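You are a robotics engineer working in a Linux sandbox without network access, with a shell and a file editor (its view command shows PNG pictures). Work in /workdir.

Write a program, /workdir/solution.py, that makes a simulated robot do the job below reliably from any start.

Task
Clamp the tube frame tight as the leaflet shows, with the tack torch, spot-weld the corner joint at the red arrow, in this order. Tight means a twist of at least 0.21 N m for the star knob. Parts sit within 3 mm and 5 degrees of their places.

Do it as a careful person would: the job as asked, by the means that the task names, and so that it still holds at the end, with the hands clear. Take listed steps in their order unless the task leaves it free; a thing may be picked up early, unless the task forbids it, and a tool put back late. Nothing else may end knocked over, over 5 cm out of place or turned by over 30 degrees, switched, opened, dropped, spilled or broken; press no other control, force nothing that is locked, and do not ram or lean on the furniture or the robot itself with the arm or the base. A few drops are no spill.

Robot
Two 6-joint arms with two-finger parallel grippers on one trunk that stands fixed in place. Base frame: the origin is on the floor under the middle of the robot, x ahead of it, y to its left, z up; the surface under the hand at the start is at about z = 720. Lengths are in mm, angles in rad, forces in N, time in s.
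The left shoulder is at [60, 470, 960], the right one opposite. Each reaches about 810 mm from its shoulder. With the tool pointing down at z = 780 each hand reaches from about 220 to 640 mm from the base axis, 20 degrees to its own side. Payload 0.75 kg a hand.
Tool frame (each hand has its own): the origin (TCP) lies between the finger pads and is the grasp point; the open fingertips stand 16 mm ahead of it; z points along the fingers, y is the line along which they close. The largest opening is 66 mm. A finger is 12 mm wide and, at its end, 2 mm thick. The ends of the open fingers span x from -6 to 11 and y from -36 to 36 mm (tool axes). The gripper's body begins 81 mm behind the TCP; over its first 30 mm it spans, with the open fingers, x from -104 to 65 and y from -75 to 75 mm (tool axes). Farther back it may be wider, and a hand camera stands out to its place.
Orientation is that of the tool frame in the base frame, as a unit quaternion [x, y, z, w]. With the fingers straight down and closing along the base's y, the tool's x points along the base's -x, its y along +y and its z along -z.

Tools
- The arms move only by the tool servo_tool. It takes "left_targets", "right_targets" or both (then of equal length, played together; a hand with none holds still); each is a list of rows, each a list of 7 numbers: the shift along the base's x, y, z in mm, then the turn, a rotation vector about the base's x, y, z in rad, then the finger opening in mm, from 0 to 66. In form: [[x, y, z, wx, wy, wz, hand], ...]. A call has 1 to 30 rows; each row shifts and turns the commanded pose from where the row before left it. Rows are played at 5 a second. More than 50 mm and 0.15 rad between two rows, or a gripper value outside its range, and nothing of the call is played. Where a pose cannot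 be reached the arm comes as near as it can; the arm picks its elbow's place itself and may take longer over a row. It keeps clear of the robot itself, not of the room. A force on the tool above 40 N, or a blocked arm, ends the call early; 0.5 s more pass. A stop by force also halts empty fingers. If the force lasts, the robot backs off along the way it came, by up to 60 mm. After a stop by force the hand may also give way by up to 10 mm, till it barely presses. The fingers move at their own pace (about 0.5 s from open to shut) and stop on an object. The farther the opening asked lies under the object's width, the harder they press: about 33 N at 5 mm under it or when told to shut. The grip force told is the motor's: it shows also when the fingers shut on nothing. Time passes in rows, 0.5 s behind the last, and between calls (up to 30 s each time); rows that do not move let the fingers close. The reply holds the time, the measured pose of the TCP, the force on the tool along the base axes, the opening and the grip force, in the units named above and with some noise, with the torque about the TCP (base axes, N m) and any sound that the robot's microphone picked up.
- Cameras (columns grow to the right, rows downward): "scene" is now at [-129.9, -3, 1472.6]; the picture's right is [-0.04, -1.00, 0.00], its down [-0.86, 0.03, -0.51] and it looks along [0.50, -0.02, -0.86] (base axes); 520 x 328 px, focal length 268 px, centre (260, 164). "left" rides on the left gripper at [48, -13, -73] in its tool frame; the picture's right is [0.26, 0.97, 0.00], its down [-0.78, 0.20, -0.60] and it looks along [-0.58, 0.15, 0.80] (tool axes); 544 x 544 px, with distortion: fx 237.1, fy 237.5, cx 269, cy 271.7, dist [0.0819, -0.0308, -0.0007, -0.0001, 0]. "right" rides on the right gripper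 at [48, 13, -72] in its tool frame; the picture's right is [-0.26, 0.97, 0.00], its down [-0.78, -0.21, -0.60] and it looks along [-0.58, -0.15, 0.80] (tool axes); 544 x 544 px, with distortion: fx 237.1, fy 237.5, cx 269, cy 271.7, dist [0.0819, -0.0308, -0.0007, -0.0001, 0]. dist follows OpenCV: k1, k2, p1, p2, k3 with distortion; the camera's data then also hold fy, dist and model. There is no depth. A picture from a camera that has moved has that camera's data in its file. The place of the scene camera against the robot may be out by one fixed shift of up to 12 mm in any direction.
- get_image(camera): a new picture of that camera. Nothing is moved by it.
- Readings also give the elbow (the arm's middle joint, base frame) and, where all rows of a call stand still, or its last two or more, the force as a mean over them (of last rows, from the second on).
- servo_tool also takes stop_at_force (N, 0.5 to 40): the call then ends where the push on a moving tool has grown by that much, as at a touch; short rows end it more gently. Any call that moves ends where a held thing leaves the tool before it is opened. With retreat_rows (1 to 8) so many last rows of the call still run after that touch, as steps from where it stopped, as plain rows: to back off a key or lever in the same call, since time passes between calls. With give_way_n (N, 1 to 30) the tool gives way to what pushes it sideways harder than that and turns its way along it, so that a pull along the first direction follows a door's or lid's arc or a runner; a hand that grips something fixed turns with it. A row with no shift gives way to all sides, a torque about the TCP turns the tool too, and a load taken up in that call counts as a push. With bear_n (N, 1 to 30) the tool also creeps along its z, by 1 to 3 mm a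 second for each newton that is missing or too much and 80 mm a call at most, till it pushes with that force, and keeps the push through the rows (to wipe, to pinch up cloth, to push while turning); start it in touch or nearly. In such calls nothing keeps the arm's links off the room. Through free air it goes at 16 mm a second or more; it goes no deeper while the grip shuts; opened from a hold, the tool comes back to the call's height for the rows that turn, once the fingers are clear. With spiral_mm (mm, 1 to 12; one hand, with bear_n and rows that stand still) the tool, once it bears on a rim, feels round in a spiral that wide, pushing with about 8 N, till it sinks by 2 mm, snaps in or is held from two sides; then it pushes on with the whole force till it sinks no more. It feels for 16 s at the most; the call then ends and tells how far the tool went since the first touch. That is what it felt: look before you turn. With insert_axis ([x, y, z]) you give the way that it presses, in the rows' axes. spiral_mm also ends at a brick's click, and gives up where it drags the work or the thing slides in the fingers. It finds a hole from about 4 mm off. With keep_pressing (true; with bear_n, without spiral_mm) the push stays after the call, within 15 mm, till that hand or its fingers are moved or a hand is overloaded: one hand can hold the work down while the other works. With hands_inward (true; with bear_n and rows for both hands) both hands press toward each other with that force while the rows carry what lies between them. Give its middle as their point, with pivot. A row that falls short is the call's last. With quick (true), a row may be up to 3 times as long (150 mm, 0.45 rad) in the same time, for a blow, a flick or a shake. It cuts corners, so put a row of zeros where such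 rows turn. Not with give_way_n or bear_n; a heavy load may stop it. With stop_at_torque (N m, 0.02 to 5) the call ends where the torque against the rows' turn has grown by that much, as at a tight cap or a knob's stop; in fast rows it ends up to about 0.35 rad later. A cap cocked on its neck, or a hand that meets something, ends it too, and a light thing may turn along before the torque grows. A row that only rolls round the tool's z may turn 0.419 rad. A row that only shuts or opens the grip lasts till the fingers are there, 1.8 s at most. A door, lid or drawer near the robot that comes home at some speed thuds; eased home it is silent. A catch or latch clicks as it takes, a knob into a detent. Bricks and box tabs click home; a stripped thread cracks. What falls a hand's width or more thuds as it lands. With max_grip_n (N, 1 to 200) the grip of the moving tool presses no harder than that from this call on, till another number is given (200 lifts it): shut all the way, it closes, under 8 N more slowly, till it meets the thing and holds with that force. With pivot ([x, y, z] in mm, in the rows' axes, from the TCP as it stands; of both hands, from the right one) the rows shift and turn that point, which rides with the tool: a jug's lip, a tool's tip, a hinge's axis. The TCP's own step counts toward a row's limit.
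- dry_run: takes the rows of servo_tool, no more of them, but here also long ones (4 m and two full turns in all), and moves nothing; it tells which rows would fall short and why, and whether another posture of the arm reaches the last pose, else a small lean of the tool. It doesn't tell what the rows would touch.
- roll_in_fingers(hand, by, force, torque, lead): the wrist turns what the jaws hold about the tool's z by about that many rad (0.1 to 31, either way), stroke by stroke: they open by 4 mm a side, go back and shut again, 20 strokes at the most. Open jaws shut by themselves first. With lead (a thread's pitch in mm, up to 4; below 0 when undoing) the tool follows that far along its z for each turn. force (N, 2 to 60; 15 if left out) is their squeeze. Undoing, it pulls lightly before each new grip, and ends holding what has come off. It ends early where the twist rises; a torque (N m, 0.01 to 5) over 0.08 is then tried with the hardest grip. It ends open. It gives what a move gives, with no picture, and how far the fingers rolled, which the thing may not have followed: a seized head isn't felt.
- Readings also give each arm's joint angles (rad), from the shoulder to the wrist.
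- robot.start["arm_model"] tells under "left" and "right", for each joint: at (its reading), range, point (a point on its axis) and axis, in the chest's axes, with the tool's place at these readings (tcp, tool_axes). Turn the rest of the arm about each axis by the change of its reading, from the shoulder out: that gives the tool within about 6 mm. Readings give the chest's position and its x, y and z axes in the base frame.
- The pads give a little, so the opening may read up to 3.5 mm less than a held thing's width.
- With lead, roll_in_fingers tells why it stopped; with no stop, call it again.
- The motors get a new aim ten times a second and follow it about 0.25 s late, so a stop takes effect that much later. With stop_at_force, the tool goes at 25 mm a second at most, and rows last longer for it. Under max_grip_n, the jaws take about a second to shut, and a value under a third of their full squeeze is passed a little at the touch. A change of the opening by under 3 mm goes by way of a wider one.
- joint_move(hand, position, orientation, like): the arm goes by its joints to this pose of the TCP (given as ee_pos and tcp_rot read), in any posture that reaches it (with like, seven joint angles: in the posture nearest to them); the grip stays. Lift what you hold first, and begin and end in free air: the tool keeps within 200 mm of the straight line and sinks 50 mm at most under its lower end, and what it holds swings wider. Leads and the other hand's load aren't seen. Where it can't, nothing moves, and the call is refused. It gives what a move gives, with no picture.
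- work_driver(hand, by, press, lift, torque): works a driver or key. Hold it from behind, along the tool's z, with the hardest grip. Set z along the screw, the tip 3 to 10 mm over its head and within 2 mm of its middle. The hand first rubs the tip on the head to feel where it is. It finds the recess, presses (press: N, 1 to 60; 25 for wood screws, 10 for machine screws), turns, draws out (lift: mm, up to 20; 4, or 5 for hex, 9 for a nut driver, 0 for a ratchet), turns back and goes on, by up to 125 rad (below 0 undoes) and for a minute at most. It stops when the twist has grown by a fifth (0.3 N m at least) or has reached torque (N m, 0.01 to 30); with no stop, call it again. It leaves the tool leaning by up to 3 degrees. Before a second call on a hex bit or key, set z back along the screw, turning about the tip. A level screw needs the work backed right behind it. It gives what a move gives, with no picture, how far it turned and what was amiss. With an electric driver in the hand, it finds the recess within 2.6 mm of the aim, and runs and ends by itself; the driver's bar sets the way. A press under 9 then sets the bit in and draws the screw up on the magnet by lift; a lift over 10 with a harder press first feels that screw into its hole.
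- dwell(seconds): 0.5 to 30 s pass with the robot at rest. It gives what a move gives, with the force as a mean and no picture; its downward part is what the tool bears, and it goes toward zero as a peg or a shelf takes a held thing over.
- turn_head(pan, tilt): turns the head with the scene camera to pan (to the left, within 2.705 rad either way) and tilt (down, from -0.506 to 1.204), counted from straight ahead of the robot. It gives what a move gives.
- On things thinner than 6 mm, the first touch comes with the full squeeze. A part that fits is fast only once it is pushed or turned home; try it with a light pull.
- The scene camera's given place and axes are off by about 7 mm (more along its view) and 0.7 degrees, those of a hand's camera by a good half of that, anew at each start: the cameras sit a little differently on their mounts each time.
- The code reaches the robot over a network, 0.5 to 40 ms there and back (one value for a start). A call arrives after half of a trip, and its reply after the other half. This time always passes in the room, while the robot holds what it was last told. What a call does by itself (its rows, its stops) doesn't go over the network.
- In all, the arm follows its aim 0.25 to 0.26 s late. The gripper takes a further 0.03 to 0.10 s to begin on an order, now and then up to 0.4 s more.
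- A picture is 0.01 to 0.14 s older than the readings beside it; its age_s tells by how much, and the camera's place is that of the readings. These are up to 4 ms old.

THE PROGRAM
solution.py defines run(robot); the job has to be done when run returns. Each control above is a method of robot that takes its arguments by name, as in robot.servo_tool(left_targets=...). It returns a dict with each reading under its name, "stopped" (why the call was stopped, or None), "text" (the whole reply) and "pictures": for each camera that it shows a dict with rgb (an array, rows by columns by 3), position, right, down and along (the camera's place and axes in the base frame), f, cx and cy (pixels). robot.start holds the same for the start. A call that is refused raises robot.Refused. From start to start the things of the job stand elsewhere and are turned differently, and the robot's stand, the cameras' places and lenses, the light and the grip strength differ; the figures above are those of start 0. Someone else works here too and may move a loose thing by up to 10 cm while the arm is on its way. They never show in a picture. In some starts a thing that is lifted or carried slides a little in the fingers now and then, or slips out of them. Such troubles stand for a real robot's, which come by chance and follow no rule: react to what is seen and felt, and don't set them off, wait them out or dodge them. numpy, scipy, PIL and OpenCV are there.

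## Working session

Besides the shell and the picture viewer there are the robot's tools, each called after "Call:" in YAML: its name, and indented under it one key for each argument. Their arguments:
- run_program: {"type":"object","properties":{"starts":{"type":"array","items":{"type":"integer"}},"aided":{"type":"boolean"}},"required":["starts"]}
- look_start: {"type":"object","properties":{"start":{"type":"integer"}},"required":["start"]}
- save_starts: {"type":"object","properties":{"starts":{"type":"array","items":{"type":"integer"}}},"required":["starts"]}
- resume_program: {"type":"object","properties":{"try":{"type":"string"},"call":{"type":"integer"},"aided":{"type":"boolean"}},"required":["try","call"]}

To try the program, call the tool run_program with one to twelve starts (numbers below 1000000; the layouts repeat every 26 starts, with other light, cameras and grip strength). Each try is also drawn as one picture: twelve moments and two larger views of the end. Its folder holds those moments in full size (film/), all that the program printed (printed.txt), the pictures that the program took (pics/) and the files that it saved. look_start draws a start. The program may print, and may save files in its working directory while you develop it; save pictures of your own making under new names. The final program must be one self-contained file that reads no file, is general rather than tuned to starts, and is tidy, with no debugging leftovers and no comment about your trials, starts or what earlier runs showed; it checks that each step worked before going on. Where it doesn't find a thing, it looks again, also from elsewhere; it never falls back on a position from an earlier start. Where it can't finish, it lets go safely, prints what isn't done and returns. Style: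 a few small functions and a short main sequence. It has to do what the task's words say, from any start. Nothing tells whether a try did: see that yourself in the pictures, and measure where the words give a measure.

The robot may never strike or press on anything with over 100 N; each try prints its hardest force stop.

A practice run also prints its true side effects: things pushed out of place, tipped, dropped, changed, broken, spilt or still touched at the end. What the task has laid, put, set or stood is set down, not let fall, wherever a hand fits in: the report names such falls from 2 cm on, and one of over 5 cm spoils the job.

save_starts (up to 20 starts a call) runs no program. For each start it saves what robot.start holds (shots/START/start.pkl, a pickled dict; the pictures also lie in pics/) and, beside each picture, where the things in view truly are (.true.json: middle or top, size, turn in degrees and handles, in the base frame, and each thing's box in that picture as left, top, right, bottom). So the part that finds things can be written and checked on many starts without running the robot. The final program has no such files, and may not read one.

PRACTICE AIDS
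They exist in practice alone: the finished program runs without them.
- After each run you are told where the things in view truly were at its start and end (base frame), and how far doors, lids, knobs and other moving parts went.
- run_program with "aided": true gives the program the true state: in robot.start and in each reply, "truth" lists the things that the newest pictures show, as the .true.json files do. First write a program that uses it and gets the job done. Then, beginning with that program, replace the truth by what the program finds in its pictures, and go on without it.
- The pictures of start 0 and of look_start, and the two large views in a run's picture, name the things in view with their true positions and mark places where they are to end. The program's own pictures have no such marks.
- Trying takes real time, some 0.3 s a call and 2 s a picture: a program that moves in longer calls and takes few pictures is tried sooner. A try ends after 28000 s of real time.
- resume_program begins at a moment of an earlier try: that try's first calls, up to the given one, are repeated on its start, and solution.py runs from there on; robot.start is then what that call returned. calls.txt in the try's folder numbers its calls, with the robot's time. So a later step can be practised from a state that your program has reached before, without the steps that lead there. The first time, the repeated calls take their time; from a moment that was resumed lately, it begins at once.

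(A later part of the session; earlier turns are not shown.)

```bash
cd /workdir && cat src/d_arm.py src/e_plan.py
```

```text
# ---------------------------------------------------------------- arms

UPPER_ARM, BEND, FOREARM, HAND = 305.85, 0.196, 300.0, 199.8
REACH, SHOULDER_END, SWIVEL, OPEN = 598.0, 1.215, 2.8, 66.0
STIFFNESS = np.array([1, 6, 5, 0.6, 1, 0.3])
CALIBRATION_PRIOR = np.array([15] * 3 + [0.02] * 3 + [0.04] * 6 + [4] * 3 + [0.007] * 3)
FINGERTIP = shift(2, 0, 16)
FINGER = np.array([(16, -4, 8, 0, 2), (-35, -27, 30, 3, 23), (-55, -27, 30, 5, 25), (-70, -22, 22, 7, 27)])
HAND_BODY = np.concatenate([box_points(half, spacing) + centre for centre, half, spacing in (
    ((0, 0, -86), (23, 76, 14), 12), ((53, 0, -81), (11, 22, 11), 8),
    ((-86, 0, -116), (27, 23, 22), 12), ((0, 0, -165), (38, 38, 60), 25))])
HAND_BOXES = [span(-30, 30, -45, 45, -70, 16), span(-113, 64, -76, 76, -140, -70), span(-40, 40, -40, 40, -230, -140)]
FINGER_POINTS = np.array([(x, y, z) for z, x0, x1, y0, y1 in np.array(
    [np.interp(np.arange(-16, 71, 5), -FINGER[:, 0], column) for column in FINGER.T]).T
    for x in np.linspace(x0, x1, int((x1 - x0) / 7) + 2) for y in (y0, y1)])


def finger(side, width):
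    """Points on one finger, in the tool's frame."""
    return (FINGER_POINTS + [0, width / 2, 0]) * [1, side, 1]


def hand_points(width):
    """Points on the hand and in the space between its fingers."""
    between = FINGER_POINTS[FINGER_POINTS[:, 2] < -8][::2] * [1, 0, 1]
    return np.concatenate([finger(-1, width), finger(1, width), between, HAND_BODY])


def wrist_of(pose):
    return pose[:3, 3] - HAND * pose[:3, 2]


def lead(q, way):
    """How far a joint's aim must lie beyond q, against its sag and against its friction on that way."""
    lever = np.sin(q[1] + BEND)
    friction, sag = np.array([1.8, 12.7 + 11 * lever, 7, 1.5, 4, 2.8]), np.array([0, 13.5 + 19 * lever, 9, 0, 0, 0])
    return (way * friction - sag) / 1000


def line(start, goal, pace):
    """Poses from after one pose straight up to another, `pace` mm apart at most."""
    way, spin = goal[:3, 3] - start[:3, 3], untwist(inv(start) @ goal)[3:]
    count = int(max(norm(way), 200 * norm(spin)) / pace) + 1
    return [shift(*u * way) @ start @ twist([0, 0, 0, *u * spin]) for u in np.arange(1, count + 1) / count]


class Arm:
    """One arm. Its joints stick within a band about their aim, which every move makes up for;
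    its true pose differs from the read one by a model that is fitted to views of the jig."""

    def __init__(self, robot, side):
        self.robot, self.side, self.sign = robot, side, -1 if side == "left" else 1
        self.shoulder = np.add(robot.start["arm_model"][side]["point"][1], robot.start["chest position"])
        self.base = self.fitted_base = self.rough_base = np.eye(4)
        self.offsets, self.views, self.push = np.zeros(6), [], 0
        self.mount = self.read_mount = self.nominal_mount()
        self.grip, self.parked, self.gains = OPEN, False, white_balance(robot.start["pictures"][side])
        self.load, self.hold, self.holds, self.way_back = None, None, [], None
        self.note(robot.start)
        self.anchor()

    def nominal_mount(self):
        right, along = np.array([-0.2564 * self.sign, 0.9666, 0]), np.array([-0.5769, -0.153 * self.sign, 0.8024])
        return frame((48.3, 13 * self.sign, -71.8), right, np.cross(along, right), along)

    def forward(self, q):
        """The tool's pose in the robot's frame as these joint readings tell it."""
        s = self.sign
        return (shift(*self.shoulder) @ rz(s * q[0]) @ ry(q[1] + BEND) @ shift(z=UPPER_ARM) @ ry(q[2] - BEND)
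                @ shift(z=FOREARM) @ rz(s * q[3]) @ ry(q[4]) @ rz(s * q[5]) @ shift(z=HAND))

    def backward(self, pose):
        w = wrist_of(pose) - self.shoulder
        fold = np.arccos(np.clip((w @ w - UPPER_ARM ** 2 - FOREARM ** 2) / (2 * UPPER_ARM * FOREARM), -1, 0.98))
        lean = np.arctan2(norm(w[:2]), w[2]) - np.arctan2(FOREARM * np.sin(fold), UPPER_ARM + FOREARM * np.cos(fold))
        heading = np.arctan2(w[1], w[0])
        m = ry(-lean - fold) @ rz(-heading) @ pose
        return np.array([self.sign * heading, lean - BEND, fold + BEND, self.sign * np.arctan2(m[1, 2], m[0, 2]),
                         np.arccos(np.clip(m[2, 2], -1, 1)), self.sign * np.arctan2(m[2, 1], -m[2, 0])])

    def pose_at(self, q):
        return self.base @ self.forward(q + self.offsets)

    def stretch(self, pose):
        """The joints that a pose would need, and how many mm of reach they leave to the wrist."""
        q = self.backward(inv(self.base) @ pose) - self.offsets
        distance = max(norm(wrist_of(pose) - self.root), norm(wrist_of(self.forward(q)) - self.shoulder))
        return q, min(REACH - distance, UPPER_ARM * np.sin(q[2] - BEND) * (SHOULDER_END - q[1]))

    def joints_for(self, pose):
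        """The joints for a pose. Where the arm is too short for it, the hand leans towards the shoulder."""
        for _ in range(10):
            q, spare = self.stretch(pose)
            if spare > -1:
                break
            axis = np.cross([0, 0, 1], self.root - pose[:3, 3]) @ pose[:3, :3]
            pose = pose @ twist([0, 0, 0, *axis / norm(axis) * min(-spare / HAND, 0.05)])
        return q

    @property
    def pose(self):
        return self.pose_at(self.q)

    @property
    def root(self):
        return apply(self.base, self.shoulder)

    def spare_reach(self, pose, swivel=1.5):
        """By how many mm the arm could reach farther than this pose; below 0 if it cannot take it."""
        if not 200 < norm(wrist_of(pose) - self.root) < REACH:
            return -1.0
        q, spare = self.stretch(pose)
        return spare if abs(q[3]) < swivel and 0.25 < q[4] < 2.1 and abs(q[5]) < 2.92 else -1.0

    def rest_pose(self):
        return self.base @ shift(*self.shoulder + [300, -60 * self.sign, -20]) @ DOWN

    def view_of(self, spot, ahead, aside, height, yaw, lean):
        """A pose near a spot, counted along the way from the shoulder to it, and drawn back into reach."""
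        heading = flat(*spot, 0, np.arctan2(*(spot - self.root[:2])[::-1]))
        poses = [heading @ shift(ahead - back, aside, height) @ ry(-lean * DEG) @ rz(yaw * DEG) @ DOWN
                 for back in range(0, 400, 10)]
        return next((pose for pose in poses if self.spare_reach(pose) > 12), self.rest_pose())

    def way_over(self, start, goal, height, bow):
        """Rows of joint values: straight up to that height, over by the joints, and straight down.
        In its middle the way is drawn `bow` mm towards the robot."""
        up, down = (shift(z=max(height - pose[2, 3], 0)) @ pose for pose in (start, goal))
        a, b = self.joints_for(up), self.joints_for(down)
        count = int(max(norm(up[:3, 3] - down[:3, 3]) / 36, abs(b - a).max() / 0.13) + bow / 25) + 2
        shares = np.linspace(0, 1, count + 1)[1:]
        shares = (shares + shares ** 2 * (3 - 2 * shares)) / 2
        over = [a + (b - a) * u for u in shares]
        if bow:
            over = [self.joints_for(shift(x=-bow * np.sin(np.pi * u)) @ self.pose_at(q)) for q, u in zip(over, shares)]
        rise, sink = ([self.joints_for(pose) for pose in line(*ends, 18)] for ends in ((start, up), (down, goal)))
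        return rise + over + sink

    def note(self, reply):
        self.reply, self.width = reply, reply[self.side + "_grip_width"]
        read = shift(*reply[self.side + "_ee_pos"])
        read[:3, :3] = Rotation.from_quat(reply[self.side + "_tcp_rot"]).as_matrix()
        self.q = self.backward(read)
        self.twist = float(np.dot(reply[self.side + "_ft_torque"], read[:3, 2]))
        self.place_load()

    def place_load(self):
        if self.load:
            self.load.pose = self.pose @ self.hold

    def anchor(self, aim=None):
        """Starts afresh from where the arm is; the robot's own aim is known only if it is given."""
        self.aim, self.aim_known = self.forward(self.q) if aim is None else aim, aim is not None
        self.target, self.farthest, self.way, self.bias = self.q, self.q, np.zeros(6), np.zeros(6)

    def yielding(self, q):
        """The change of the joints' aims that pushes straight down, for each mm that the tool would give."""
        drop = np.array([(self.forward(q) - self.forward(q + step))[2, 3] for step in np.eye(6) / 1000]) * 1000
        return drop / STIFFNESS / (drop @ (drop / STIFFNESS))

    def rows_for(self, joints):
        """The rows that bring the joints' aims to these values."""
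        joints[1:3] = min(joints[1], SHOULDER_END), max(joints[2], BEND + 0.15)
        aim = self.forward(joints)
        step = np.r_[aim[:3, 3] - self.aim[:3, 3], untwist(aim @ inv(self.aim))[3:]]
        count = int(max(norm(step[:3]) / 48, norm(step[3:]) / 0.145)) + 1
        self.aim = aim
        return [[*step / count, self.grip]] * count

    def rows_to(self, q):
        self.target = q
        return self.rows_for(q + self.bias + lead(q, self.way) + self.push * self.yielding(q))

    def send(self, rows):
        """Plays rows. Gives True unless they were cut short."""
        for first in range(0, len(rows), 30):
            targets = [[float(v) for v in row] for row in rows[first:first + 30]]
            self.note(self.robot.servo_tool(**{self.side + "_targets": targets}))
            cut = self.reply["stopped"] or "out of reach" in self.reply["text"]
            if cut:
                log("cut short", self.side, self.reply["stopped"], self.reply["text"].split("\n")[0])  #DBG
                self.anchor()
            if self.load and self.width < 2 * self.load.half[1] - 9:
                part, self.load = self.load, None
                part.lost = True
                raise Again(f"the {part.kind} slipped out")
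            if cut:
                return False
        return True

    def rows_along(self, joints):
        rows = []
        for q in joints:
            turned = np.where(abs(q - self.farthest) > 0.0012, np.sign(q - self.farthest), self.way)
            self.farthest = np.where(turned * (q - self.farthest) > 0, q, self.farthest)
            shoulder_turned, self.way = turned[1] != self.way[1], turned
            if shoulder_turned:
                rows += self.rows_to(self.target)
            rows += self.rows_to(q)
        return rows

    def play(self, joints, free=True):
        """Goes through rows of joint values. In free air, what is left of the error is learnt."""
        self.parked = False
        done = self.send(self.rows_along(joints) + [[0] * 6 + [self.grip]] * free)
        if done and free:
            self.bias = np.clip(self.bias + 0.55 * (self.target - self.q), -0.12, 0.12)
        return done

    def straight(self, goals, pace):
        """Rows of joint values along straight lines through world poses, at `pace` mm a row."""
        poses = [self.pose_at(self.target)]
        for goal in goals:
            poses += line(poses[-1], goal, pace)
        return [self.joints_for(pose) for pose in poses[1:]]

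    def go(self, *goals, pace=12.0, free=True):
        return self.play(self.straight(goals, pace), free)

    def settle(self, goal, tolerance, back=None):
        """Goes to a pose, again and again till the tool is within the tolerances along its own axes;
        where it has sunk too low, by way of the shift `back`. Gives False if something holds it far off."""
        for attempt in range(5):
            low = attempt and back is not None and self.pose[2, 3] < goal[2, 3] - 1
            self.go(*[shift(*back) @ goal] if low else [], goal)
            error = abs(apply(inv(goal), self.pose[:3, 3]))
            if (error < tolerance).all() or attempt and error.max() > 6:
                break
        return error.max() < 6

    def relax(self):
        """Stays where it is, with the joints' friction left to hold it against a push from any side."""
        self.way, self.farthest = np.zeros(6), self.q
        self.send(self.rows_to(self.q))

    def ease(self):
        """Stays where it is, and takes back as much of its push as goes beyond the joints' friction."""
        low, high = (self.q + lead(self.q, way) + way * np.maximum(way * self.bias, 0) for way in (-1, 1))
        self.target = self.farthest = self.q
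        self.send(self.rows_for(np.clip(self.backward(self.aim), low, high)))

    def set_grip(self, width, rows=4):
        self.grip = float(np.clip(width, 0, OPEN))
        return self.send([[0] * 6 + [self.grip]] * rows)

    def wait(self, seconds):
        self.note(self.robot.dwell(seconds=seconds))

    def jump(self, pose):
        """Moves by the robot's own planner, after which its aim is known."""
        q = self.joints_for(pose)
        aim = self.forward(q + lead(q, 0))
        self.note(self.robot.joint_move(hand=self.side, position=aim[:3, 3].tolist(),
                                        orientation=Rotation.from_matrix(aim[:3, :3]).as_quat().tolist(),
                                        like=np.insert(q, 2, 0).tolist()))
        self.anchor(aim)

    def picture(self):
        pic = Picture(self.robot.get_image(camera=self.side)["pictures"][self.side], self.gains)
        self.q = self.backward(pic.read @ inv(self.read_mount))
        pic.pose = self.pose @ self.mount
        for side in (-1, 1):
            points = apply(inv(self.mount), finger(side, self.width + 0.7))
            for near in (points[:len(points) // 2], points[len(points) // 3:]):
                hull = cv2.convexHull(pic.pixels(near[near[:, 2] > 5]).round().astype(np.int32))
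                cv2.fillConvexPoly(pic.hidden, hull, 1.0)
        pic.hidden = cv2.dilate(pic.hidden, np.ones((3, 3)))
        return pic

    def calibrate(self, pic, spread):
        """Adds a view of the jig, and fits base, joint offsets and camera mount to all views."""
        def errors(y):
            x = y * CALIBRATION_PRIOR
            self.base, self.offsets = twist(x[:6]) @ self.rough_base, x[6:12]
            self.mount = self.read_mount @ twist(x[12:])
            return np.concatenate([weight @ untwist(inv(pose) @ self.pose_at(q) @ self.mount)
                                   for q, pose, weight in self.views] + [y])

        noise = spread + np.diag([0.5] * 3 + [0.0018] * 3) ** 2
        self.views.append((self.q, pic.pose, np.linalg.cholesky(inv(noise)).T))
        errors(least_squares(errors, np.zeros(18), loss="soft_l1", f_scale=2.0).x)
        self.fitted_base = self.base


# ---------------------------------------------------------------- planning

STUD_TOP = 40.0
STUDS = [span(-4, 4, y - 4, y + 4, 0, STUD_TOP) for y in (-100, 100)]
PLATE = span(-135, 135, -190, 190, TABLE, 0)
JIG = [PLATE] + [span(*block, 0, BLOCK_TOP) for block in BLOCKS]
GROUND = [span(-195, 530, -615, 615, -60, TABLE - 5), PLATE, span(-113.5, 113.5, -173.5, 173.5, TABLE, 3)]
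SURROUNDINGS = [span(272, 500, 50, 490, TABLE, 400), span(335, 600, -620, -290, TABLE, 400),
                span(520, 700, -900, 900, TABLE, 900)]
BUTTON_BOX = [span(-42, 22, -38, 34, -45, -3), span(-18, 12, -14, 14, -3, 7)]
TRUNK = [span(-300, 195, -620, 620, 0, 835), span(-60, 165, 365, 575, 0, 1000), span(-60, 165, -575, -365, 0, 1000)]
STAND = [span(-73, 71, -32, 32, -103, -96), *(span(x - 6, x + 6, -28, 28, -103, -3) for x in (-50, 50))]
GRIP_DEPTH = {"clamp bar": 8.0, "star knob": 15.0}
RESTS = ([(-58, y, np.pi / 2) for y in (0, -50, 50, -100, 100)] + [(x, 0, 0) for x in (-28, 0, 28)]
         + [(-65, y, (-1) ** k * np.pi / 4) for k, y in enumerate(range(125, -126, -50))]
         + [(-163, y, np.pi / 2) for y in (0, -80, 80)])
FINGER_GAP, HOVER, STROKE, REGRASP_COST, EDGE_COST = 4.0, 28.0, np.pi / 3, 7.0, 5.0
UP = np.array([0, 0, HOVER])


def clearance(points, boxes):
    """The least distance between the points and the boxes."""
    low, high = points.min(0), points.max(0)
    near = [box for box in boxes
            if (abs(box[0][:3, 3] - (low + high) / 2) < (high - low) / 2 + abs(box[0][:3, :3]) @ box[1] + 30).all()]
    return min([30.0] + [distance_to(box, points).min() for box in near])


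def grasps(part):
    """Ways to hold a part by its top: (cost, the tool's pose in the part's frame). The hand leans along it."""
    length, _, top = part.half
    offsets = {160: (0, 25, 50, 70, 90, 110, 125, 140), 79.5: (0, 20, 40, 55), 39.5: (0, 12, 24, 32), 16: (0,)}[length]
    for offset in sorted({*offsets, *(-o for o in offsets)}):
        for lean in (-36, -28, -20, -10, 0, 12, 24, 33, 40, 47, 55, 63):
            depth = GRIP_DEPTH.get(part.kind, 11.0) - 6 * abs(np.sin(lean * DEG))
            beyond = 4 * (part.kind == "star knob" and lean >= 40)
            grasp = shift(offset + beyond, 0, top - depth) @ ry(-lean * DEG) @ DOWN @ inv(FINGERTIP)
            mark = apply(inv(grasp), [-106 if part.kind == "clamp bar" else -length, 0, top])
            unseen = mark[0] - 48 > 0.2 * (mark[2] + 72) and part.kind != "long tube"
            yield (offset / 45) ** 2 * (1 + length / 160) + ((lean + 5) / 24) ** 2 + unseen + 8 * grazing(part, grasp), grasp


def grazing(part, grasp):
    """Whether the hand's camera sees a knob's ring too nearly edge-on to aim it."""
    return part.kind == "star knob" and grasp[0, 2] > np.sin(26 * DEG)


def equal_poses(part, pose):
    """The poses that the part's symmetry makes the same."""
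    count = 24 if part.kind == "star knob" else 2
    return [(0.0, pose @ rz(2 * np.pi * k / count)) for k in range(count)]


def skewed_poses(part, grasp):
    """Also poses a little off, into which the shutting fingers turn the part about the grasp."""
    poses, pivot = equal_poses(part, part.pose), shift(x=(grasp @ FINGERTIP)[0, 3])
    if part.kind == "star knob":
        return poses
    widest = min(2 * (part.half[0] - abs(pivot[0, 3])), 45) if part.half[0] < 100 else 0
    return [(cost + (roll / 6) ** 2 + (yaw / 9) ** 2, pose @ pivot @ rz(yaw * DEG) @ rx(roll * DEG) @ inv(pivot))
            for cost, pose in poses for roll in (0, -9, 9, -18, 18) for yaw in range(-45, 46, 15) if abs(yaw) <= widest]


def opening_for(part, grasp):
    """The opening with which the fingers pass a part, from the tool's pose in the part's frame."""
    if part.kind == "star knob":
        return 2 * (part.half[1] + FINGER_GAP)
    along, _, up = abs(grasp[:3, 1])
    return 2 * (part.half[1] + FINGER_GAP) + 45 * along + 22 * up


class Stop:
    """How a hand takes or leaves a part: the tool's pose there, the shift by which it comes and goes,
    and, if need be, the one by which it first pulls the part from under something."""

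    def __init__(self, cost, tool, away, opening, pull=None):
        self.cost, self.tool, self.away, self.opening, self.pull = cost, tool, away, opening, pull


def overhead_of(at, boxes):
    """The boxes that stand high near a pose, with a margin."""
    return [(pose, half + 2) for pose, half in boxes
            if pose[2, 3] > at[2, 3] + 30 and distance_to((pose, half), at[:3, 3]) < 160]


def room_along(points, way, boxes, overhead):
    """The room that points have among the boxes on that way, and from there straight up past those overhead."""
    swept = [points + u * way for u in (0.25, 0.5, 0.75, 1)]
    rising = [clearance(swept[-1] + [0, 0, z], overhead) for z in range(0, 100, 14) if overhead]
    return min([clearance(np.concatenate(swept), boxes), *rising])


def pulls_for(part, boxes):
    """Where a part cannot be lifted freely, the low shifts after which it can; the shortest first."""
    load, overhead = apply(part.pose, part.points), overhead_of(part.pose, boxes)
    pulls = [np.r_[length * way, 7] for length in (25, 40, 60) for way in circle(8)]
    blocked = room_along(load, UP, overhead, overhead) < 8
    return [pull for pull in pulls if blocked and room_along(load, pull, boxes, overhead) > 5][:8]


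def stops_at(arm, tool, part, at, boxes, pulls):
    """The ways to come to a tool's pose, from above or along the fingers, and to go off with the part:
    each with its added cost and the room that it leaves."""
    opening, overhead = opening_for(part, inv(at) @ tool), overhead_of(at, boxes)
    hand, load = apply(tool, hand_points(opening)), apply(at, part.points)
    for extra, away in enumerate((UP, -2 * HOVER * tool[:3, 2] * [1, 1, 0.35])):
        room = room_along(hand, away, boxes, overhead) if arm.spare_reach(shift(*away) @ tool) >= 0 else -1
        yield Stop(extra, tool, away, opening), min(room, room_along(load, away, overhead, overhead))
        for pull in pulls if room > 0 else ():
            if arm.spare_reach(shift(*pull) @ tool) >= 0:
                yield Stop(extra + 1.5, tool, away, opening, pull), min(room, room_along(hand, pull, boxes, overhead))


def best_stop(arm, part, grasp, poses, at, boxes, sweep=(0,), pulls=()):
    """The best stop for this grasp at one of the poses of a part that lies `at`; None if there is none.
    `sweep` gives the turns about the vertical that the hand must be able to make there."""
    best = Stop(np.inf, None, None, None)
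    for cost, pose in sorted(poses, key=lambda item: item[0]):
        tool = pose @ grasp
        if cost > best.cost or norm(wrist_of(tool) - arm.root) > REACH:
            continue
        tools = [pose @ rz(angle) @ grasp for angle in sweep]
        spare = min(arm.spare_reach(shift(z=z) @ t) for t in tools for z in (0, HOVER))
        cost += 6 * np.exp(-spare / 6) + 0.15 * abs(arm.joints_for(tool)[5])
        if spare < 0 or cost > best.cost or np.ptp([arm.joints_for(t)[5] for t in tools]) > 3.5:
            continue
        hand = hand_points(opening_for(part, inv(at) @ tool))
        room = min(clearance(apply(t, hand), boxes) for t in tools)
        for stop, free in stops_at(arm, tool, part, at, boxes, pulls) if room > 0 else ():
            stop.cost += cost + 12 * np.exp(-min(room, free) / 2.5)
            if free > 0 and stop.cost < best.cost:
                best = stop
            if free >= min(room, 8):
                break
    return best if best.cost < np.inf else None


def stop_to_take(arm, part, grasp, boxes, pulls):
    return best_stop(arm, part, grasp, skewed_poses(part, grasp), part.pose, boxes, pulls=pulls)


def rests_for(part, supports, others):
    """The poses in which the part would lie steady and free, to be taken anew."""
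    for place in RESTS:
        rested = lay(part.kind, *place, supports)
        bottom, spread = rested.pose[2, 3] - part.half[2], grid(*[np.linspace(-1, 1, 21)] * 2, [0])
        borne = spread[heights_under(apply(rested.pose, spread * part.half), supports) > bottom - 1, :2]
        around = apply(rested.pose, spread * (part.half + 6))
        if (min(*borne.max(0), *-borne.min(0)) > 0.35 and heights_under(around, supports).max() < bottom + 1
                and clearance(around, others) > 4 and norm(rested.pose[:2, 3] - part.pose[:2, 3]) > 20):
            yield rested.pose


def shoves(arms, part, supports, boxes):
    """The free places to which shut fingers can push a part: the part there, an arm, and its four poses on the way."""
    hand, level = hand_points(0), part.half[2] - GRIP_DEPTH.get(part.kind, 11.0)
    for share, face in itertools.product((1, 2), (0, 2, 1, 3)):
        heading, behind_it = part.pose @ rz(face * np.pi / 2), part.half[face % 2] + 15
        way = heading[:3, 0] * share * (10 + behind_it / 2)
        moved = lay(part.kind, *(part.pose[:3, 3] + way)[:2], yaw_of(part.pose), supports)
        passed = np.concatenate([apply(part.pose, part.points * 0.7) + u * way for u in (0.5, 1)])
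        if moved.pose[2, 3] > part.pose[2, 3] + 1 or clearance(passed, boxes) < 0:
            continue
        for lean, yaw, arm in itertools.product((0, 20, -20, 40), range(4), arms):
            start = heading @ shift(-behind_it, 0, level) @ rz(yaw * np.pi / 2) @ ry(-lean * DEG) @ DOWN @ inv(FINGERTIP)
            end = shift(*way + 9 * heading[:3, 0]) @ start
            tools = [shift(z=HOVER) @ start, start, end, shift(z=HOVER) @ shift(*-3 * heading[:3, 0]) @ end]
            swept = np.concatenate([apply(tool, hand) for tool in (*tools, *line(start, end, 20))])
            if min(map(arm.spare_reach, tools)) > 0 and clearance(swept, boxes) > 1:
                yield moved, (arm, tools)
                break


class Leg:
    """One carry: an arm takes the part with a grasp and leaves it at a pose."""

    def __init__(self, arm, grasp, take, leave, cost):
        self.arm, self.grasp, self.take, self.leave, self.cost = arm, grasp, take, leave, cost


def plan_leg(arms, part, goal, rests, boxes):
    """The first carry on the cheapest way to the goal: straight there, or to one of the rests,
    where the part can be taken anew. Gives it and whether it ends at the goal; None if there is no way."""
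    sweep = (0, -STROKE / 2, STROKE / 2) if part.kind == "star knob" else (0,)
    ways, pulls = [], pulls_for(part, boxes)
    for arm, (cost, grasp) in itertools.product(arms, grasps(part)):
        take = stop_to_take(arm, part, grasp, boxes, pulls)
        leave = best_stop(arm, part, grasp, equal_poses(part, goal), goal, boxes, sweep)
        if leave and grazing(part, grasp):
            leave.cost += 30
        ways.append((arm, grasp, cost, take, leave))
    plans = [(Leg(arm, grasp, take, leave, 2 * cost + take.cost + leave.cost), True)
             for arm, grasp, cost, take, leave in ways if take and leave]
    for rest in rests:
        if any(leg.cost < REGRASP_COST + 4 for leg, _ in plans):
            break
        first, second = [], []
        for arm, grasp, cost, take, leave in ways:
            stop = best_stop(arm, part, grasp, equal_poses(part, rest), rest, boxes) if take or leave else None
            if stop and take:
                first.append(Leg(arm, grasp, take, stop, cost + take.cost + stop.cost))
            if stop and leave:
                second.append(2 * cost + stop.cost + leave.cost)
        if first and second:
            leg = min(first, key=lambda leg: leg.cost)
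            leg.cost += min(second) + REGRASP_COST + EDGE_COST * (distance_to(PLATE, rest[:3, 3] * [1, 1, 0]) > 0)
            plans.append((leg, False))
    return min(plans, key=lambda plan: plan[0].cost, default=None)
```

```bash
cd /workdir && cat src/c_parts.py src/g_fit.py src/h_knob.py
```

```text
# ---------------------------------------------------------------- parts

SIZES = {"long tube": (320, 20, 20), "cross tube": (159, 20, 20), "short tube": (79, 20, 20),
         "clamp bar": (320, 25, 10), "star knob": (32, 32, 20),
         "tack torch": (134, 32, 36), "nozzle": (46, 17, 17), "start button": (26, 26, 16)}
COUNTS = {"long tube": 2, "cross tube": 4, "short tube": 6, "clamp bar": 1, "star knob": 2, "tack torch": 1}
HOLE, RING, FILLETED = 5.0, 6.0, (1, 0.985, 0.91)
BARS = ("clamp bar", "long tube", "cross tube", "short tube")
MAP = np.arange(-290, 340, 2.5), np.arange(-595, 595, 2.5)
NOZZLE = shift(-155.5, 0, -57.5) @ ry(-57 * DEG) @ shift(x=23)
TORCH_ENDS = [span(-130, -65, -7, 7, -11, 8), (NOZZLE @ shift(x=6), np.array([29, 8, 8])), span(65, 110, -9, 9, -9, 9)]
TORCH_HEIGHT, BUTTON_HEIGHT = 90.2, 33.0
BALL = np.array([(a * c, a * s, b) for a, b in circle(16) for c, s in circle(16)[:8]])
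ROUNDED = {"tack torch": np.concatenate([corner + 6.5 * BALL for corner in grid((-60.5, 60.5), (-9.5, 9.5), (-11.5, 11.5))]),
           "nozzle": np.array([(x, *r * way) for x, r in ((-23, 6.3), (-12, 8.3), (23, 8.5)) for way in circle(32)])}


class Part:
    """A part as a box about its middle, with x along its length."""

    def __init__(self, kind, pose):
        self.kind, self.pose, self.half = kind, pose, np.array(SIZES[kind]) / 2
        self.score, self.placed, self.lost = 0.0, False, False
        self.points = np.concatenate([apply(inner, box_points(half, 8)) for inner, half in self.shape])
        if kind == "star knob":
            self.points = self.points[norm(self.points[:, :2], axis=1) < 17.5]

    @property
    def shape(self):
        return [(np.eye(4), self.half), *(TORCH_ENDS if self.kind == "tack torch" else ())]

    @property
    def box(self):
        return self.pose, self.half * ([0.9, 0.9, 1] if self.kind == "star knob" else 1)

    @property
    def boxes(self):
        return [self.box] + carried(self.pose, self.shape[1:])

    @property
    def on_table(self):
        return self.pose[2, 3] - self.half[2] < TABLE + 2.5

    def off(self, pose):
        """How far the lower edges of both ends lie from where they would in that pose, along its axes."""
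        ends = self.half * [[-1, 0, -1], [1, 0, -1]]
        return apply(inv(pose) @ self.pose, ends) - ends


def box_points(half, spacing):
    """Points on the faces of a box."""
    points = grid(*(np.linspace(-h, h, int(2 * h / spacing) + 2) for h in half))
    return points[(abs(points) >= np.array(half) - 1e-6).any(1)]


def distance_to(box, points):
    """Signed distances of points from a box."""
    out = abs(apply(inv(box[0]), points)) - box[1]
    return norm(np.maximum(out, 0), axis=-1) + np.minimum(out.max(-1), 0)


def paint_of(pic, kind):
    """A picture in which parts of this kind are bright: by their metal, their colour, or their brass ring and its glare."""
    red, green, blue = cv2.split(pic.rgb)
    if kind == "star knob":
        cast = np.median(((red + 1) / (blue + 1))[(pic.grey > 25) & (pic.hidden == 0)])
        return red - cast * blue + 0.8 * np.maximum(pic.grey - 190, 0)
    if kind == "nozzle":
        return 300 * (red - green) / (red + green + 60)
    return {"clamp bar": red - green + 40, "tack torch": blue - red}.get(kind, pic.rgb.min(2))


def rim(x, z, radius, outward):
    return [[(x + radius * u, radius * v, z), (-v, u, 0), (outward * u, outward * v, 0)] for u, v in circle(24)]


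def silhouette(points, eye):
    """Edge samples round a convex body as the eye sees it."""
    seen = (points - eye) @ np.linalg.svd(eye[None])[2].T
    hull = points[cv2.convexHull((seen[:, 1:] / seen[:, :1]).astype(np.float32), returnPoints=False)[:, 0]]
    hull = np.r_[hull, hull[:1]]
    way = np.r_[0, np.cumsum(norm(np.diff(hull, axis=0), axis=1))]
    ring = np.array([np.interp(np.arange(0, way[-1], 2.0), way, column) for column in hull.T]).T
    along = np.roll(ring, -1, 0) - np.roll(ring, 1, 0)
    out = np.cross(along, ring - eye)
    out *= np.sign((out * ring).sum(1, keepdims=True)) / norm(out, axis=1, keepdims=True)
    return np.stack([ring, along / norm(along, axis=1, keepdims=True), out], 1)


def box_edges(part, eye):
    """Edge samples of the top face, its holes and the feet of the faces turned to the eye (in the part's frame),
    the edge that each belongs to, and for each edge how many pixels it may seem to lie off."""
    a, b, c = part.half
    if part.kind == "star knob":
        return np.array(rim(0, c, RING, 1)), np.full(24, 4), np.ones(6)
    if part.kind in ROUNDED:
        edges = silhouette(ROUNDED[part.kind], eye)
        edges = edges[edges[:, 0, 0] < a - 2] if part.kind == "nozzle" else edges
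        return edges, np.where(abs(edges[:, 2, 0]) > 0.3, 5, 4), np.full(6, 0.3)
    edges = outline(rectangle(-a, a, -b, b, c), 3.0, 2.5)
    group = np.round(np.arctan2(edges[:, 2, 1], edges[:, 2, 0]) / (np.pi / 2)).astype(int) % 4
    edges[group % 2 == 1, 0] *= FILLETED if "tube" in part.kind else 1
    turned = np.array([eye[0] - a, eye[1] - b, -eye[0] - a, -eye[1] - b])
    side = turned[group] > np.where(group % 2, 6, 25)
    foot = edges[side] * [1, 1, -1] - [[0, 0, 0], [0, 0, 0], [0, 0, 1]]
    holes = rim(-100, c, HOLE, -1) + rim(100, c, HOLE, -1) if part.kind == "clamp bar" and norm(eye) < 500 else []
    blur = np.r_[np.where(turned > -2, 1.0, 0.2), 1.0, 1.0]
    return np.array([*edges, *foot, *holes]), np.r_[group, 5 - group[side] % 2, [5] * len(holes)].astype(int), blur


class Outline:
    """The edges of a part as one picture shows them."""

    def __init__(self, pic, part, boxes, ends):
        self.pic, self.view, self.field = pic, inv(pic.pose) @ part.pose, -paint_of(pic, part.kind)
        self.edges, self.group, blur = box_edges(part, inv(self.view)[:3, 3])
        self.blur = blur * min(pic.focal[0] / norm(self.view[:3, 3]) + 0.2, 1.5)
        self.end = np.isin(self.group, (0, 2, 5))
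        eye, points = pic.pose[:3, 3], apply(part.pose, self.edges[:, 0])
        blend = behind(eye, eye + 4 * (points - eye), [(pose, half + 4) for pose, half in boxes if "tube" in part.kind])
        self.clear = ~behind(eye, points, boxes) & ~(self.end & {"all": False, "clear": blend, "none": True}[ends])

    def search(self, x, reach):
        at, self.normal = edge_pixels(self.pic, self.view @ twist(x), self.edges)
        self.found, height = find_steps(self.field, at, self.normal, reach)
        self.shown = self.clear & self.pic.shows(at + 2 * self.normal) & self.pic.shows(at - 2 * self.normal)
        self.weight = np.sqrt(np.clip(height / 40, 0, 1)) * (self.shown & (height > 7))

    def errors(self, x, bias):
        off = self.pic.pixels(apply(self.view @ twist(x), self.edges[:, 0])) - self.found
        return ((off * self.normal).sum(1) - bias[self.group]) * self.weight


def fit_box(pics, part, sigma, reaches, boxes=(), ends="all"):
    """Moves a part, within sigma along and about its own axes, onto its edges in the pictures; of its ends
    "all", "none" or those count that stand "clear" of the boxes behind them.
    Gives the share of its visible edges that were found: that of its sides or of its ends, if less."""
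    outlines, x = [Outline(pic, part, boxes, ends) for pic in pics], np.zeros(6 + 6 * len(pics))

    def errors(x):
        return np.concatenate([o.errors(x[:6], bias) for o, bias in zip(outlines, x[6:].reshape(-1, 6))])

    def every(name):
        return np.concatenate([getattr(o, name) for o in outlines])

    for reach in reaches:
        for o in outlines:
            o.search(x[:6], reach)
        if np.count_nonzero(every("weight")) < 12:
            return 0.0
        x, _ = solve(errors, x, np.r_[sigma, every("blur")], max(reach / 5, 0.4))
    good, shown, end = abs(errors(x)) < 0.9 * every("weight"), every("shown"), every("end")
    part.pose = part.pose @ twist(x[:6])
    part.info = (int((shown & ~end).sum()), int((good & ~end).sum()), int((shown & end).sum()), int((good & end).sum()))  #DBG
    sides, tips = ((good & which).sum() / (shown & which).sum() if (shown & which).sum() > 3 else 0.6 for which in (~end, end))
    return min(sides, 1.4 * tips)


def on_bench(points):
    """Which points lie on the bench, in front of the leaflet and the welder."""
    x, y = points[..., 0], points[..., 1]
    return (x > -285) & (x < np.where(y > 30, 265, 335)) & (abs(y) < 620)


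def heights_under(points, supports):
    """The height of the topmost of these level boxes under each point."""
    heights = np.full(len(points), TABLE)
    for pose, half in supports:
        over = (abs(apply(inv(pose), points))[:, :2] <= half[:2]).all(1)
        heights[over] = np.maximum(heights[over], pose[2, 3] + half[2])
    return heights


def lay(kind, x, y, yaw, supports):
    """A part lying on what is there; it slants if that leaves its middle lower."""
    part = Part(kind, flat(x, y, 0, yaw))
    points = part.points * [0.95, 0.5, 0]
    heights = heights_under(apply(part.pose, points), supports)
    slants = np.arange(-30, 30.1, 0.5) * DEG * (kind != "star knob")
    middles = (heights + np.sin(slants)[:, None] * points[:, 0]).max(1) + abs(slants)
    part.pose = flat(x, y, middles.min(), yaw) @ ry(slants[middles.argmin()]) @ shift(z=part.half[2])
    return part


def paint_map(pic, kind, height, boxes):
    """The bench from above at that height: 1 where the kind's paint shows, -1 where none does,
    and 0 where nothing is seen but one of the boxes or something wide and bright.
    The bar's paint also stands out from the boxes behind it."""
    points, eye, depth = grid(*MAP, [height]), pic.pose[:3, 3], 0.85 if kind == "clamp bar" else 2
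    pixels, bench = pic.project(points), on_bench(points)
    told = pic.shows(pixels) & bench
    told[told] = ~behind(eye, eye + depth * (points[told] - eye), [(pose, half + 4) for pose, half in boxes])
    paint = sample(paint_of(pic, kind), pixels)
    paint = told * np.clip(1.4 * (paint / np.percentile(paint[told] if told.any() else 1, 45) - 2), -1, 1)
    paint, bright = (np.float32(values).reshape(len(MAP[0]), -1) for values in (paint, (paint > 0) | ~bench))
    return paint * (cv2.dilate(cv2.blur(bright, (31, 31)), np.ones((21, 21))) < 0.75)


def guess_bars(pic, kind, height, boxes):
    """Where the picture shows strips as large as this kind's top, the best first: their ends' pixels and their match."""
    length, width, _ = np.array(SIZES[kind]) / 2
    paint, steps = paint_map(pic, kind, height, boxes), np.arange(-(length // 2.5) - 5, length // 2.5 + 6) * 2.5
    best, yaws = np.zeros_like(paint), np.zeros_like(paint)
    for yaw in np.arange(0, np.pi, 6 / length):
        along, aside, _ = abs(apply(rz(-yaw), grid(steps, steps, [0]))).T.reshape(3, len(steps), -1)
        core, beyond = (along < length) & (aside < width - 3), (abs(along - length - 6) < 5) & (aside < width - 3)
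        beside = (along < length) & (abs(aside - width - 5) < 3)
        core, beyond, beside = (mask / mask.sum() for mask in (core, beyond, beside))
        fill = cv2.filter2D(np.minimum(paint, 3 * paint), -1, core, borderType=cv2.BORDER_CONSTANT)
        match = (fill > 0.25) * (fill - cv2.filter2D(paint, -1, 0.3 * (beyond + beside), borderType=cv2.BORDER_CONSTANT))
        yaws[match > best], best = yaw, np.maximum(best, match)
    peaks = np.argwhere((best > 0.35) & (best >= cv2.dilate(best, np.ones((9, 9)))))
    for i, j in sorted(peaks, key=lambda at: -best[tuple(at)])[:12]:
        yield pic.project(apply(flat(MAP[0][i], MAP[1][j], height, yaws[i, j]), [(-length, 0, 0), (length, 0, 0)])), best[i, j]


def lay_under(pic, kind, pixels, height, supports):
    """A part lying so that its top's ends, which are about that high, show at these pixels."""
    heights = np.full((2, 1), height)
    for _ in range(3):
        a, b = pic.on_plane(pixels, heights)
        part = lay(kind, *(a + b)[:2] / 2, np.arctan2(*(b - a)[1::-1]), supports)
        heights = apply(part.pose, part.half * [(-1, 0, 1), (1, 0, 1)])[:, 2:]
    return part


def overlap(a, b):
    return distance_to(a.box, apply(b.pose, box_points(b.half * [1, 0, 0], 8))).min() < 3


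def fit_lying(pics, part, boxes, along=12, aside=10, ends="all"):
    """Moves a lying part that may be so many mm off onto its edges, and gives how well it fits.
    Two pictures also tell its height and slant; one from the side tells a knob's height rather than its distance."""
    reach = max(aside * pics[0].focal[0] / norm(part.pose[:3, 3] - pics[0].pose[:3, 3]), 3)
    uneven = 4.0 if len(pics) > 1 else 0.01
    sigma = np.array([along, aside, uneven, 1e-5, uneven / part.half[0], aside / 100])
    way = part.pose[:3, 3] - pics[0].pose[:3, 3]
    if part.kind == "star knob" and abs(way[2]) < 0.6 * norm(way):
        sigma[2] = 0.6 * aside
    return fit_box(pics, part, sigma, (reach, max(reach / 2.5, 2), min(reach / 2, 2)), boxes, ends)


def find_bars(pics, kind, boxes, supports):
    """The tubes or the bar that the pictures show besides the boxes, the clearest first."""
    found, thick = [], SIZES[kind][2]
    for pic, height in itertools.product(pics, (TABLE + thick, 12 + thick)):
        for pixels, match in guess_bars(pic, kind, height, boxes):
            for part in (lay_under(pic, kind, pixels, start, supports) for start in (height, height + 12)):
                fit = fit_lying(pics, part, boxes, ends="all" if part.on_table else "clear")
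                part.score = fit + match - part.pose[2, 3] / 100
                found += [part] if fit > 0.45 and fit + match > 1.2 else []
    parts = []
    for part in sorted(found, key=lambda part: -part.score):
        if not any(overlap(part, other) for other in parts):
            parts.append(part)
    return parts


def fills_seat(pic, tube):
    """Whether a tube's seat shows something brighter or redder than the bare plate."""
    top = apply(tube.pose, grid(np.linspace(-0.9, 0.9, 15), [0], [1]) * tube.half)
    plate = grid((-125, 125), range(-180, 181, 20), [0])
    top, plate = (np.median(sample(pic.rgb @ [2.0, -1, 0], pic.project(points))) for points in (top, plate))
    return top > 1.45 * plate


def find_torch(pic):
    """The torch in its stand, by its blue handle; None if the picture does not show it."""
    for patch in blobs(pic.blueness() > 0.12, 60):
        centre, size, angle = cv2.minAreaRect(pic.on_plane(patch, TORCH_HEIGHT)[:, :2].astype(np.float32))
        torch = Part("tack torch", flat(*centre, TORCH_HEIGHT, wrap((angle + 90 * (size[0] < size[1])) * DEG, np.pi)))
        if 120 < max(size) < 190 and on_bench(torch.pose[:3, 3]):
            if fit_box([pic], torch, np.array([12, 12, 0.01, 1e-5, 1e-5, 0.1]), (4, 2, 1.5)) > 0.6:
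                return torch


def find_button(pic):
    """The green START button; None if the picture does not show it."""
    red, green, blue = cv2.split(pic.rgb)
    for patch in sorted(blobs(green > 1.15 * np.maximum(red, blue) + 8, 5), key=len, reverse=True):
        centre = pic.on_plane(patch, BUTTON_HEIGHT).mean(0)
        if on_bench(centre):
            return Part("start button", shift(*centre))


def find_joint(pic):
    """The top of the frame's corner joint at the red arrow on the plate; None if no arrow shows."""
    points = grid(range(-134, 135, 2), range(-190, 191, 2), [0])
    red = points[sample(paint_of(pic, "nozzle"), pic.project(points)) > 55]
    return np.r_[np.sign(np.median(red[:, :2], 0)) * (80, 150), 20] if len(red) > 30 else None


def find_knobs(pic, spot, supports, boxes):
    """The knobs whose brass rings and dark holes show about a spot, besides the boxes; the clearest first."""
    steps = np.arange(-220, 221)
    pixels = pic.project(grid(steps, steps, [0]) + (*spot, TABLE + 20)).reshape(len(steps), len(steps), 2)
    brass = np.where(pic.shows(pixels), sample(paint_of(pic, "star knob"), pixels), 0).astype(np.float32)
    grey = sample(pic.grey, pixels)

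    def moved(image, offset):
        return cv2.warpAffine(image, np.c_[np.eye(2), offset], image.shape)

    rises = [moved(brass, 4.9 * way) - np.maximum(moved(brass, 9.2 * way), brass) for way in circle(12)]
    dark = grey < 0.55 * np.max([np.median([moved(grey, r * way) for way in circle(8)], 0) for r in (4.9, 9.2)], 0)
    score, knobs = np.partition(rises, 2, axis=0)[2] * dark, []
    for patch in blobs(score > 7, 1):
        v, u = patch[score[patch[:, 1], patch[:, 0]].argmax()]
        for height in (TABLE, 0, BLOCK_TOP, 20, 30):
            knob = lay("star knob", *pic.on_plane(pixels[u, v], height + 20)[:2], 0, supports)
            if knob.pose[2, 3] - 10 < height + 1:
                knob.score = score[u, v]
                knobs += [] if behind(pic.pose[:3, 3], apply(knob.pose, [(0, 0, 10)]), boxes)[0] else [knob]
                break
    return sorted(knobs, key=lambda knob: -knob.score)


# ---------------------------------------------------------------- fitting the tubes

def tipped(seat, part, end, along, height, slope):
    """The part's pose with one end that far along and above its seat, and the other end `slope` mm higher."""
    corner = shift(end * part.half[0], 0, -part.half[2])
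    return seat @ shift(end * along, 0, height) @ corner @ ry(end * slope / (2 * part.half[0])) @ inv(corner)


def work_in(arm, seat, aim, wiggle):
    """Where the held part rests on an edge, wiggles it about its aim till it drops; then pushes it lightly home."""
    for step in wiggle:
        log("wiggle", arm.load.off(seat).ravel())  #DBG
        if arm.load.off(seat)[:, 2].mean() < 4 or not arm.go(aim @ shift(*step) @ inv(arm.hold), pace=2, free=False):
            break
    for arm.push in (2, 5, 8):
        done = arm.send(arm.rows_to(arm.target))
        log("press", arm.load.off(seat).ravel())  #DBG
        if not done or arm.load.off(seat)[:, 2].mean() < 1.2:
            break
    arm.push = 0


def insert_tube(cell, leg):
    """Dips one end between the neighbours, slides it up to one of them, and lowers the other end."""
    arm, seat = leg.arm, leg.leave.tool @ inv(leg.grasp)
    tube = arm.load
    rim = BLOCK_TOP if tube.kind == "long tube" else 20.0
    end = max((-1, 1), key=lambda end: min(arm.spare_reach(tipped(seat, tube, end, 0, rim, 10) @ leg.grasp), 25))
    for attempt in range(4):
        inside, against = -6 - attempt, 3.5 + attempt
        if attempt:
            arm.go(shift(z=rim + 10) @ seat @ inv(arm.hold), pace=5)
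        cell.travel(arm, shift(z=rim + 20) @ seat @ shift(x=18) @ inv(arm.hold))
        cell.watch(arm)
        cell.steer(arm, tipped(seat, tube, end, inside, rim + 8, 10), (2.5, 1.5, 4.0))
        steps = [(inside, rim - 8, 10), (against, rim - 8, 10), (against, rim - 9, 0)] + [(0, -1, 0)] * (rim > 10)
        aims = [tipped(seat, tube, end, *step) for step in steps]
        arm.go(*(aim @ inv(arm.hold) for aim in aims), pace=3, free=False)
        back = -np.sign(tube.off(seat)[:, 1].mean())
        work_in(arm, seat, aims[-1], [(0, back * aside) for aside in (3, 6, -3, -6)])
        cell.watch(arm)
        log("in?", tube.off(seat).ravel())  #DBG
        if tube.off(seat)[:, 2].mean() < 3.5 and tube.off(seat)[:, 2].max() < 6.5:
            break
    check_seat(cell, leg, seat)


def check_seat(cell, leg, seat):
    """Lets go of the part, and looks whether it is in its seat."""
    part = cell.release(leg.arm, leg.leave)
    pics, guess = cell.views(leg.arm, part, leg.leave, 2), part.pose
    sigma = np.array([0.01, 1.5, 3, 1e-5, 3 / part.half[0], 1.5 / part.half[0]])
    for part.pose, reaches in ((seat, (6, 3, 1.5)), (guess, (16, 7, 3, 1.5))):
        score = fit_box(pics, part, sigma, reaches, cell.covers(part), "none")
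        log("check", round(float(score), 2), getattr(part, "info", None), part.off(seat).ravel(), cell.robot.truth(part))  #DBG
        if score > 0.75:
            break
    part.lost = score < 0.4
    if score < 0.75 or abs(part.off(seat)[:, 1]).max() > 2.2 or part.off(seat)[:, 2].max() > 3.6:
        raise Again(f"the {part.kind} is not in its seat")


def insert_bar(cell, leg):
    """Aligns the bar's holes just above the studs and lowers it. Where it lands on their tops,
    it is lifted and tried again a little along its length, later also aside."""
    arm, seat = leg.arm, leg.leave.tool @ inv(leg.grasp)
    rim = STUD_TOP - 20
    cell.travel(arm, shift(z=rim + 15) @ seat @ inv(arm.hold))
    if not cell.watch(arm):
        raise Again("the bar has shifted in the fingers")
    for aside, along in itertools.product((0, 1, -1), (0, 0, 1.4, -1.4, 2.8, -2.8, 4.2, -4.2)):
        aim = seat @ shift(along, aside)
        cell.steer(arm, shift(z=rim + 5) @ aim, (1.2, 1.2, 3))
        arm.go(shift(z=rim - 9) @ aim @ inv(arm.hold), pace=3, free=False)
        cell.watch(arm)
        log("lowered", arm.load.off(seat).ravel())  #DBG
        if arm.load.off(seat)[:, 2].mean() < rim - 3.5 and arm.load.off(seat)[:, 2].max() < rim - 2:
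            work_in(arm, seat, shift(z=-1) @ seat, [(0, 0), (4, 4), (-4, -4), (5, -5), (-5, 5), (0, 0)])
            if arm.load.off(seat)[:, 2].max() < rim - 3:
                return check_seat(cell, leg, seat)
    raise Again("the bar does not go over the studs")


# ---------------------------------------------------------------- the knobs

KNOB_STARTED, KNOB_HOME, KNOB_WIDTH, PITCH = 47.0, 40.0, 30.7, 1.25
SNUG, TIGHT, LEAST_SHARE, WRIST_FRICTION = 0.12, 0.35, 0.8, 0.08


def swing(arm, seat, grasp, start, end, hop=0.0):
    """Turns the hand about the stud; with open fingers it hops, so as to come down on its place."""
    shares = np.linspace(0, 1, int(abs(end - start) / 0.13) + 2)[1:]
    poses = [shift(z=hop) @ seat @ rz(start + u * (end - start)) @ grasp for u in shares]
    poses += [seat @ rz(end) @ grasp] if hop else []
    return arm.play([arm.joints_for(pose) for pose in poses], free=hop > 0)


def start_knob(cell, leg):
    """Sets the knob on its stud and gives it a first turn. A light pull tells whether the thread has taken.
    If it will not take, the knob is laid down, to be taken anew."""
    arm, seat = leg.arm, leg.leave.tool @ inv(leg.grasp)
    cell.travel(arm, shift(z=20) @ seat @ rz(STROKE / 2) @ inv(arm.hold))
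    for attempt in range(9):
        aim = seat @ shift(*circle(7)[3 * attempt % 7] * max(attempt - 1, 0) / 3)
        pressed = shift(z=-2 - min(attempt, 4)) @ aim
        cell.steer(arm, shift(z=8) @ aim @ rz(STROKE / 2), (1, 1, 3))
        arm.go(pressed @ rz(STROKE / 2) @ inv(arm.hold), pace=3, free=False)
        log("set on", untwist(inv(seat) @ arm.load.pose)[:3], cell.robot.truth(arm.load))  #DBG
        swing(arm, pressed, inv(arm.hold), STROKE / 2, -STROKE / 2)
        down = arm.pose
        arm.go(shift(z=10) @ down, pace=4, free=False)
        log("pulled", (arm.pose - down)[:3, 3], cell.robot.truth(arm.load))  #DBG
        if arm.pose[2, 3] - down[2, 3] < 4.5:
            cell.release(arm, leg.leave)
            return
        swing(arm, shift(z=10) @ aim, inv(arm.hold), -STROKE / 2, STROKE / 2)
    raise Again("the knob does not take on its stud")


def best_turn(cell, knob, haste):
    """The arm, grasp and stop for turning a knob on its stud, and half of their stroke.
    In haste a wide stroke counts, otherwise an upright hand, which holds best."""
    ways = []
    for arm, (_, grasp), half in itertools.product(cell.arms, grasps(knob), np.array([30, 45, 60, 75]) * DEG):
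        arm.base = arm.fitted_base
        sweep = np.linspace(-half, half, 5)
        stop = best_stop(arm, knob, grasp, equal_poses(knob, knob.pose), knob.pose, cell.obstacles(knob), sweep)
        cost = 8 * grasp[0, 2] ** 2 + 3 / half if haste else 25 * grasp[0, 2] ** 2 + half
        ways += [(cost + stop.cost, arm, grasp, stop, half)] if stop else []
    if not ways:
        raise Failed("the knob is out of reach")
    return min(ways, key=lambda way: way[0])[1:]


def regrip(arm, seat, grasp, start, end):
    """Opens, turns the hand back and takes the knob anew. Gives whether it is in the fingers."""
    arm.set_grip(46, 1)
    for _ in range(4):
        if not swing(arm, seat, grasp, start, end, hop=6):
            break
        start, off = end, apply(inv(seat @ rz(end)), (arm.pose @ inv(grasp))[:3, 3])
        if (abs(off) < (2.5, 3, 2.5)).all():
            arm.set_grip(0, 1)
            log("regrip", arm.width, off)  #DBG
            return abs(arm.width - KNOB_WIDTH) < 2.5
    return False


def turn_knob(cell, knob, twist):
    """Turns a knob down in steps till the wrist feels this twist against it; where the fingers slip first, a bit less."""
    arm, grasp, stop, half = best_turn(cell, knob, twist < TIGHT)
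    seat, step = stop.tool @ inv(grasp), (15 if twist < TIGHT else 5) * DEG
    log("TURN", arm.side, "lean", np.arcsin(grasp[0, 2]) / DEG, "half", half / DEG)  #DBG
    cell.inspect(arm, knob, stop)
    knob.pose = seat
    cell.travel(arm, shift(*stop.away) @ stop.tool, 46)
    cell.look(arm)
    arm.settle(shift(z=12) @ seat @ rz(half) @ grasp, (2, 2, 4))
    angle, gripped_at, reached = half, None, False
    for count in range(int(16 * np.pi / step)):
        if gripped_at is None or angle < -half + step / 2:
            start, angle = angle, half if angle < -half + 2.5 * step else angle
            if not regrip(arm, seat, grasp, start, angle):
                break
            gripped_at = (arm.pose @ inv(grasp))[:2, 3]
        start, angle = angle, -half if seat[2, 3] > KNOB_HOME + 0.9 and twist < TIGHT else angle - step
        if not swing(arm, seat, grasp, start, angle):
            break
        seat[2, 3] = max(seat[2, 3] - PITCH * (start - angle) / (2 * np.pi), KNOB_HOME)
        felt, drift = (-arm.twist - WRIST_FRICTION) / abs(grasp[2, 2]), norm((arm.pose @ inv(grasp))[:2, 3] - gripped_at)
        log("   twist", round(felt, 2), arm.width, round(drift, 1), cell.robot.yaw(knob))  #DBG
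        reached = felt > twist * max(1 - count / 100, LEAST_SHARE)
        if reached:
            break
        if drift > 4.5 or arm.width < KNOB_WIDTH - 1.6:
            gripped_at = None
    arm.set_grip(46, 1)
    arm.go(shift(*stop.away) @ arm.pose, pace=8)
    if not reached:
        raise Again("the knob is not tight yet")
    return felt


def clamp(cell, seat):
    """Sees to it that a knob sits on this stud and is tight."""
    knob = cell.bring("star knob", seat, start_knob)
    turn_knob(cell, knob, SNUG)
    print(f"The knob is tight at {turn_knob(cell, knob, TIGHT):.2f} N m.")
```

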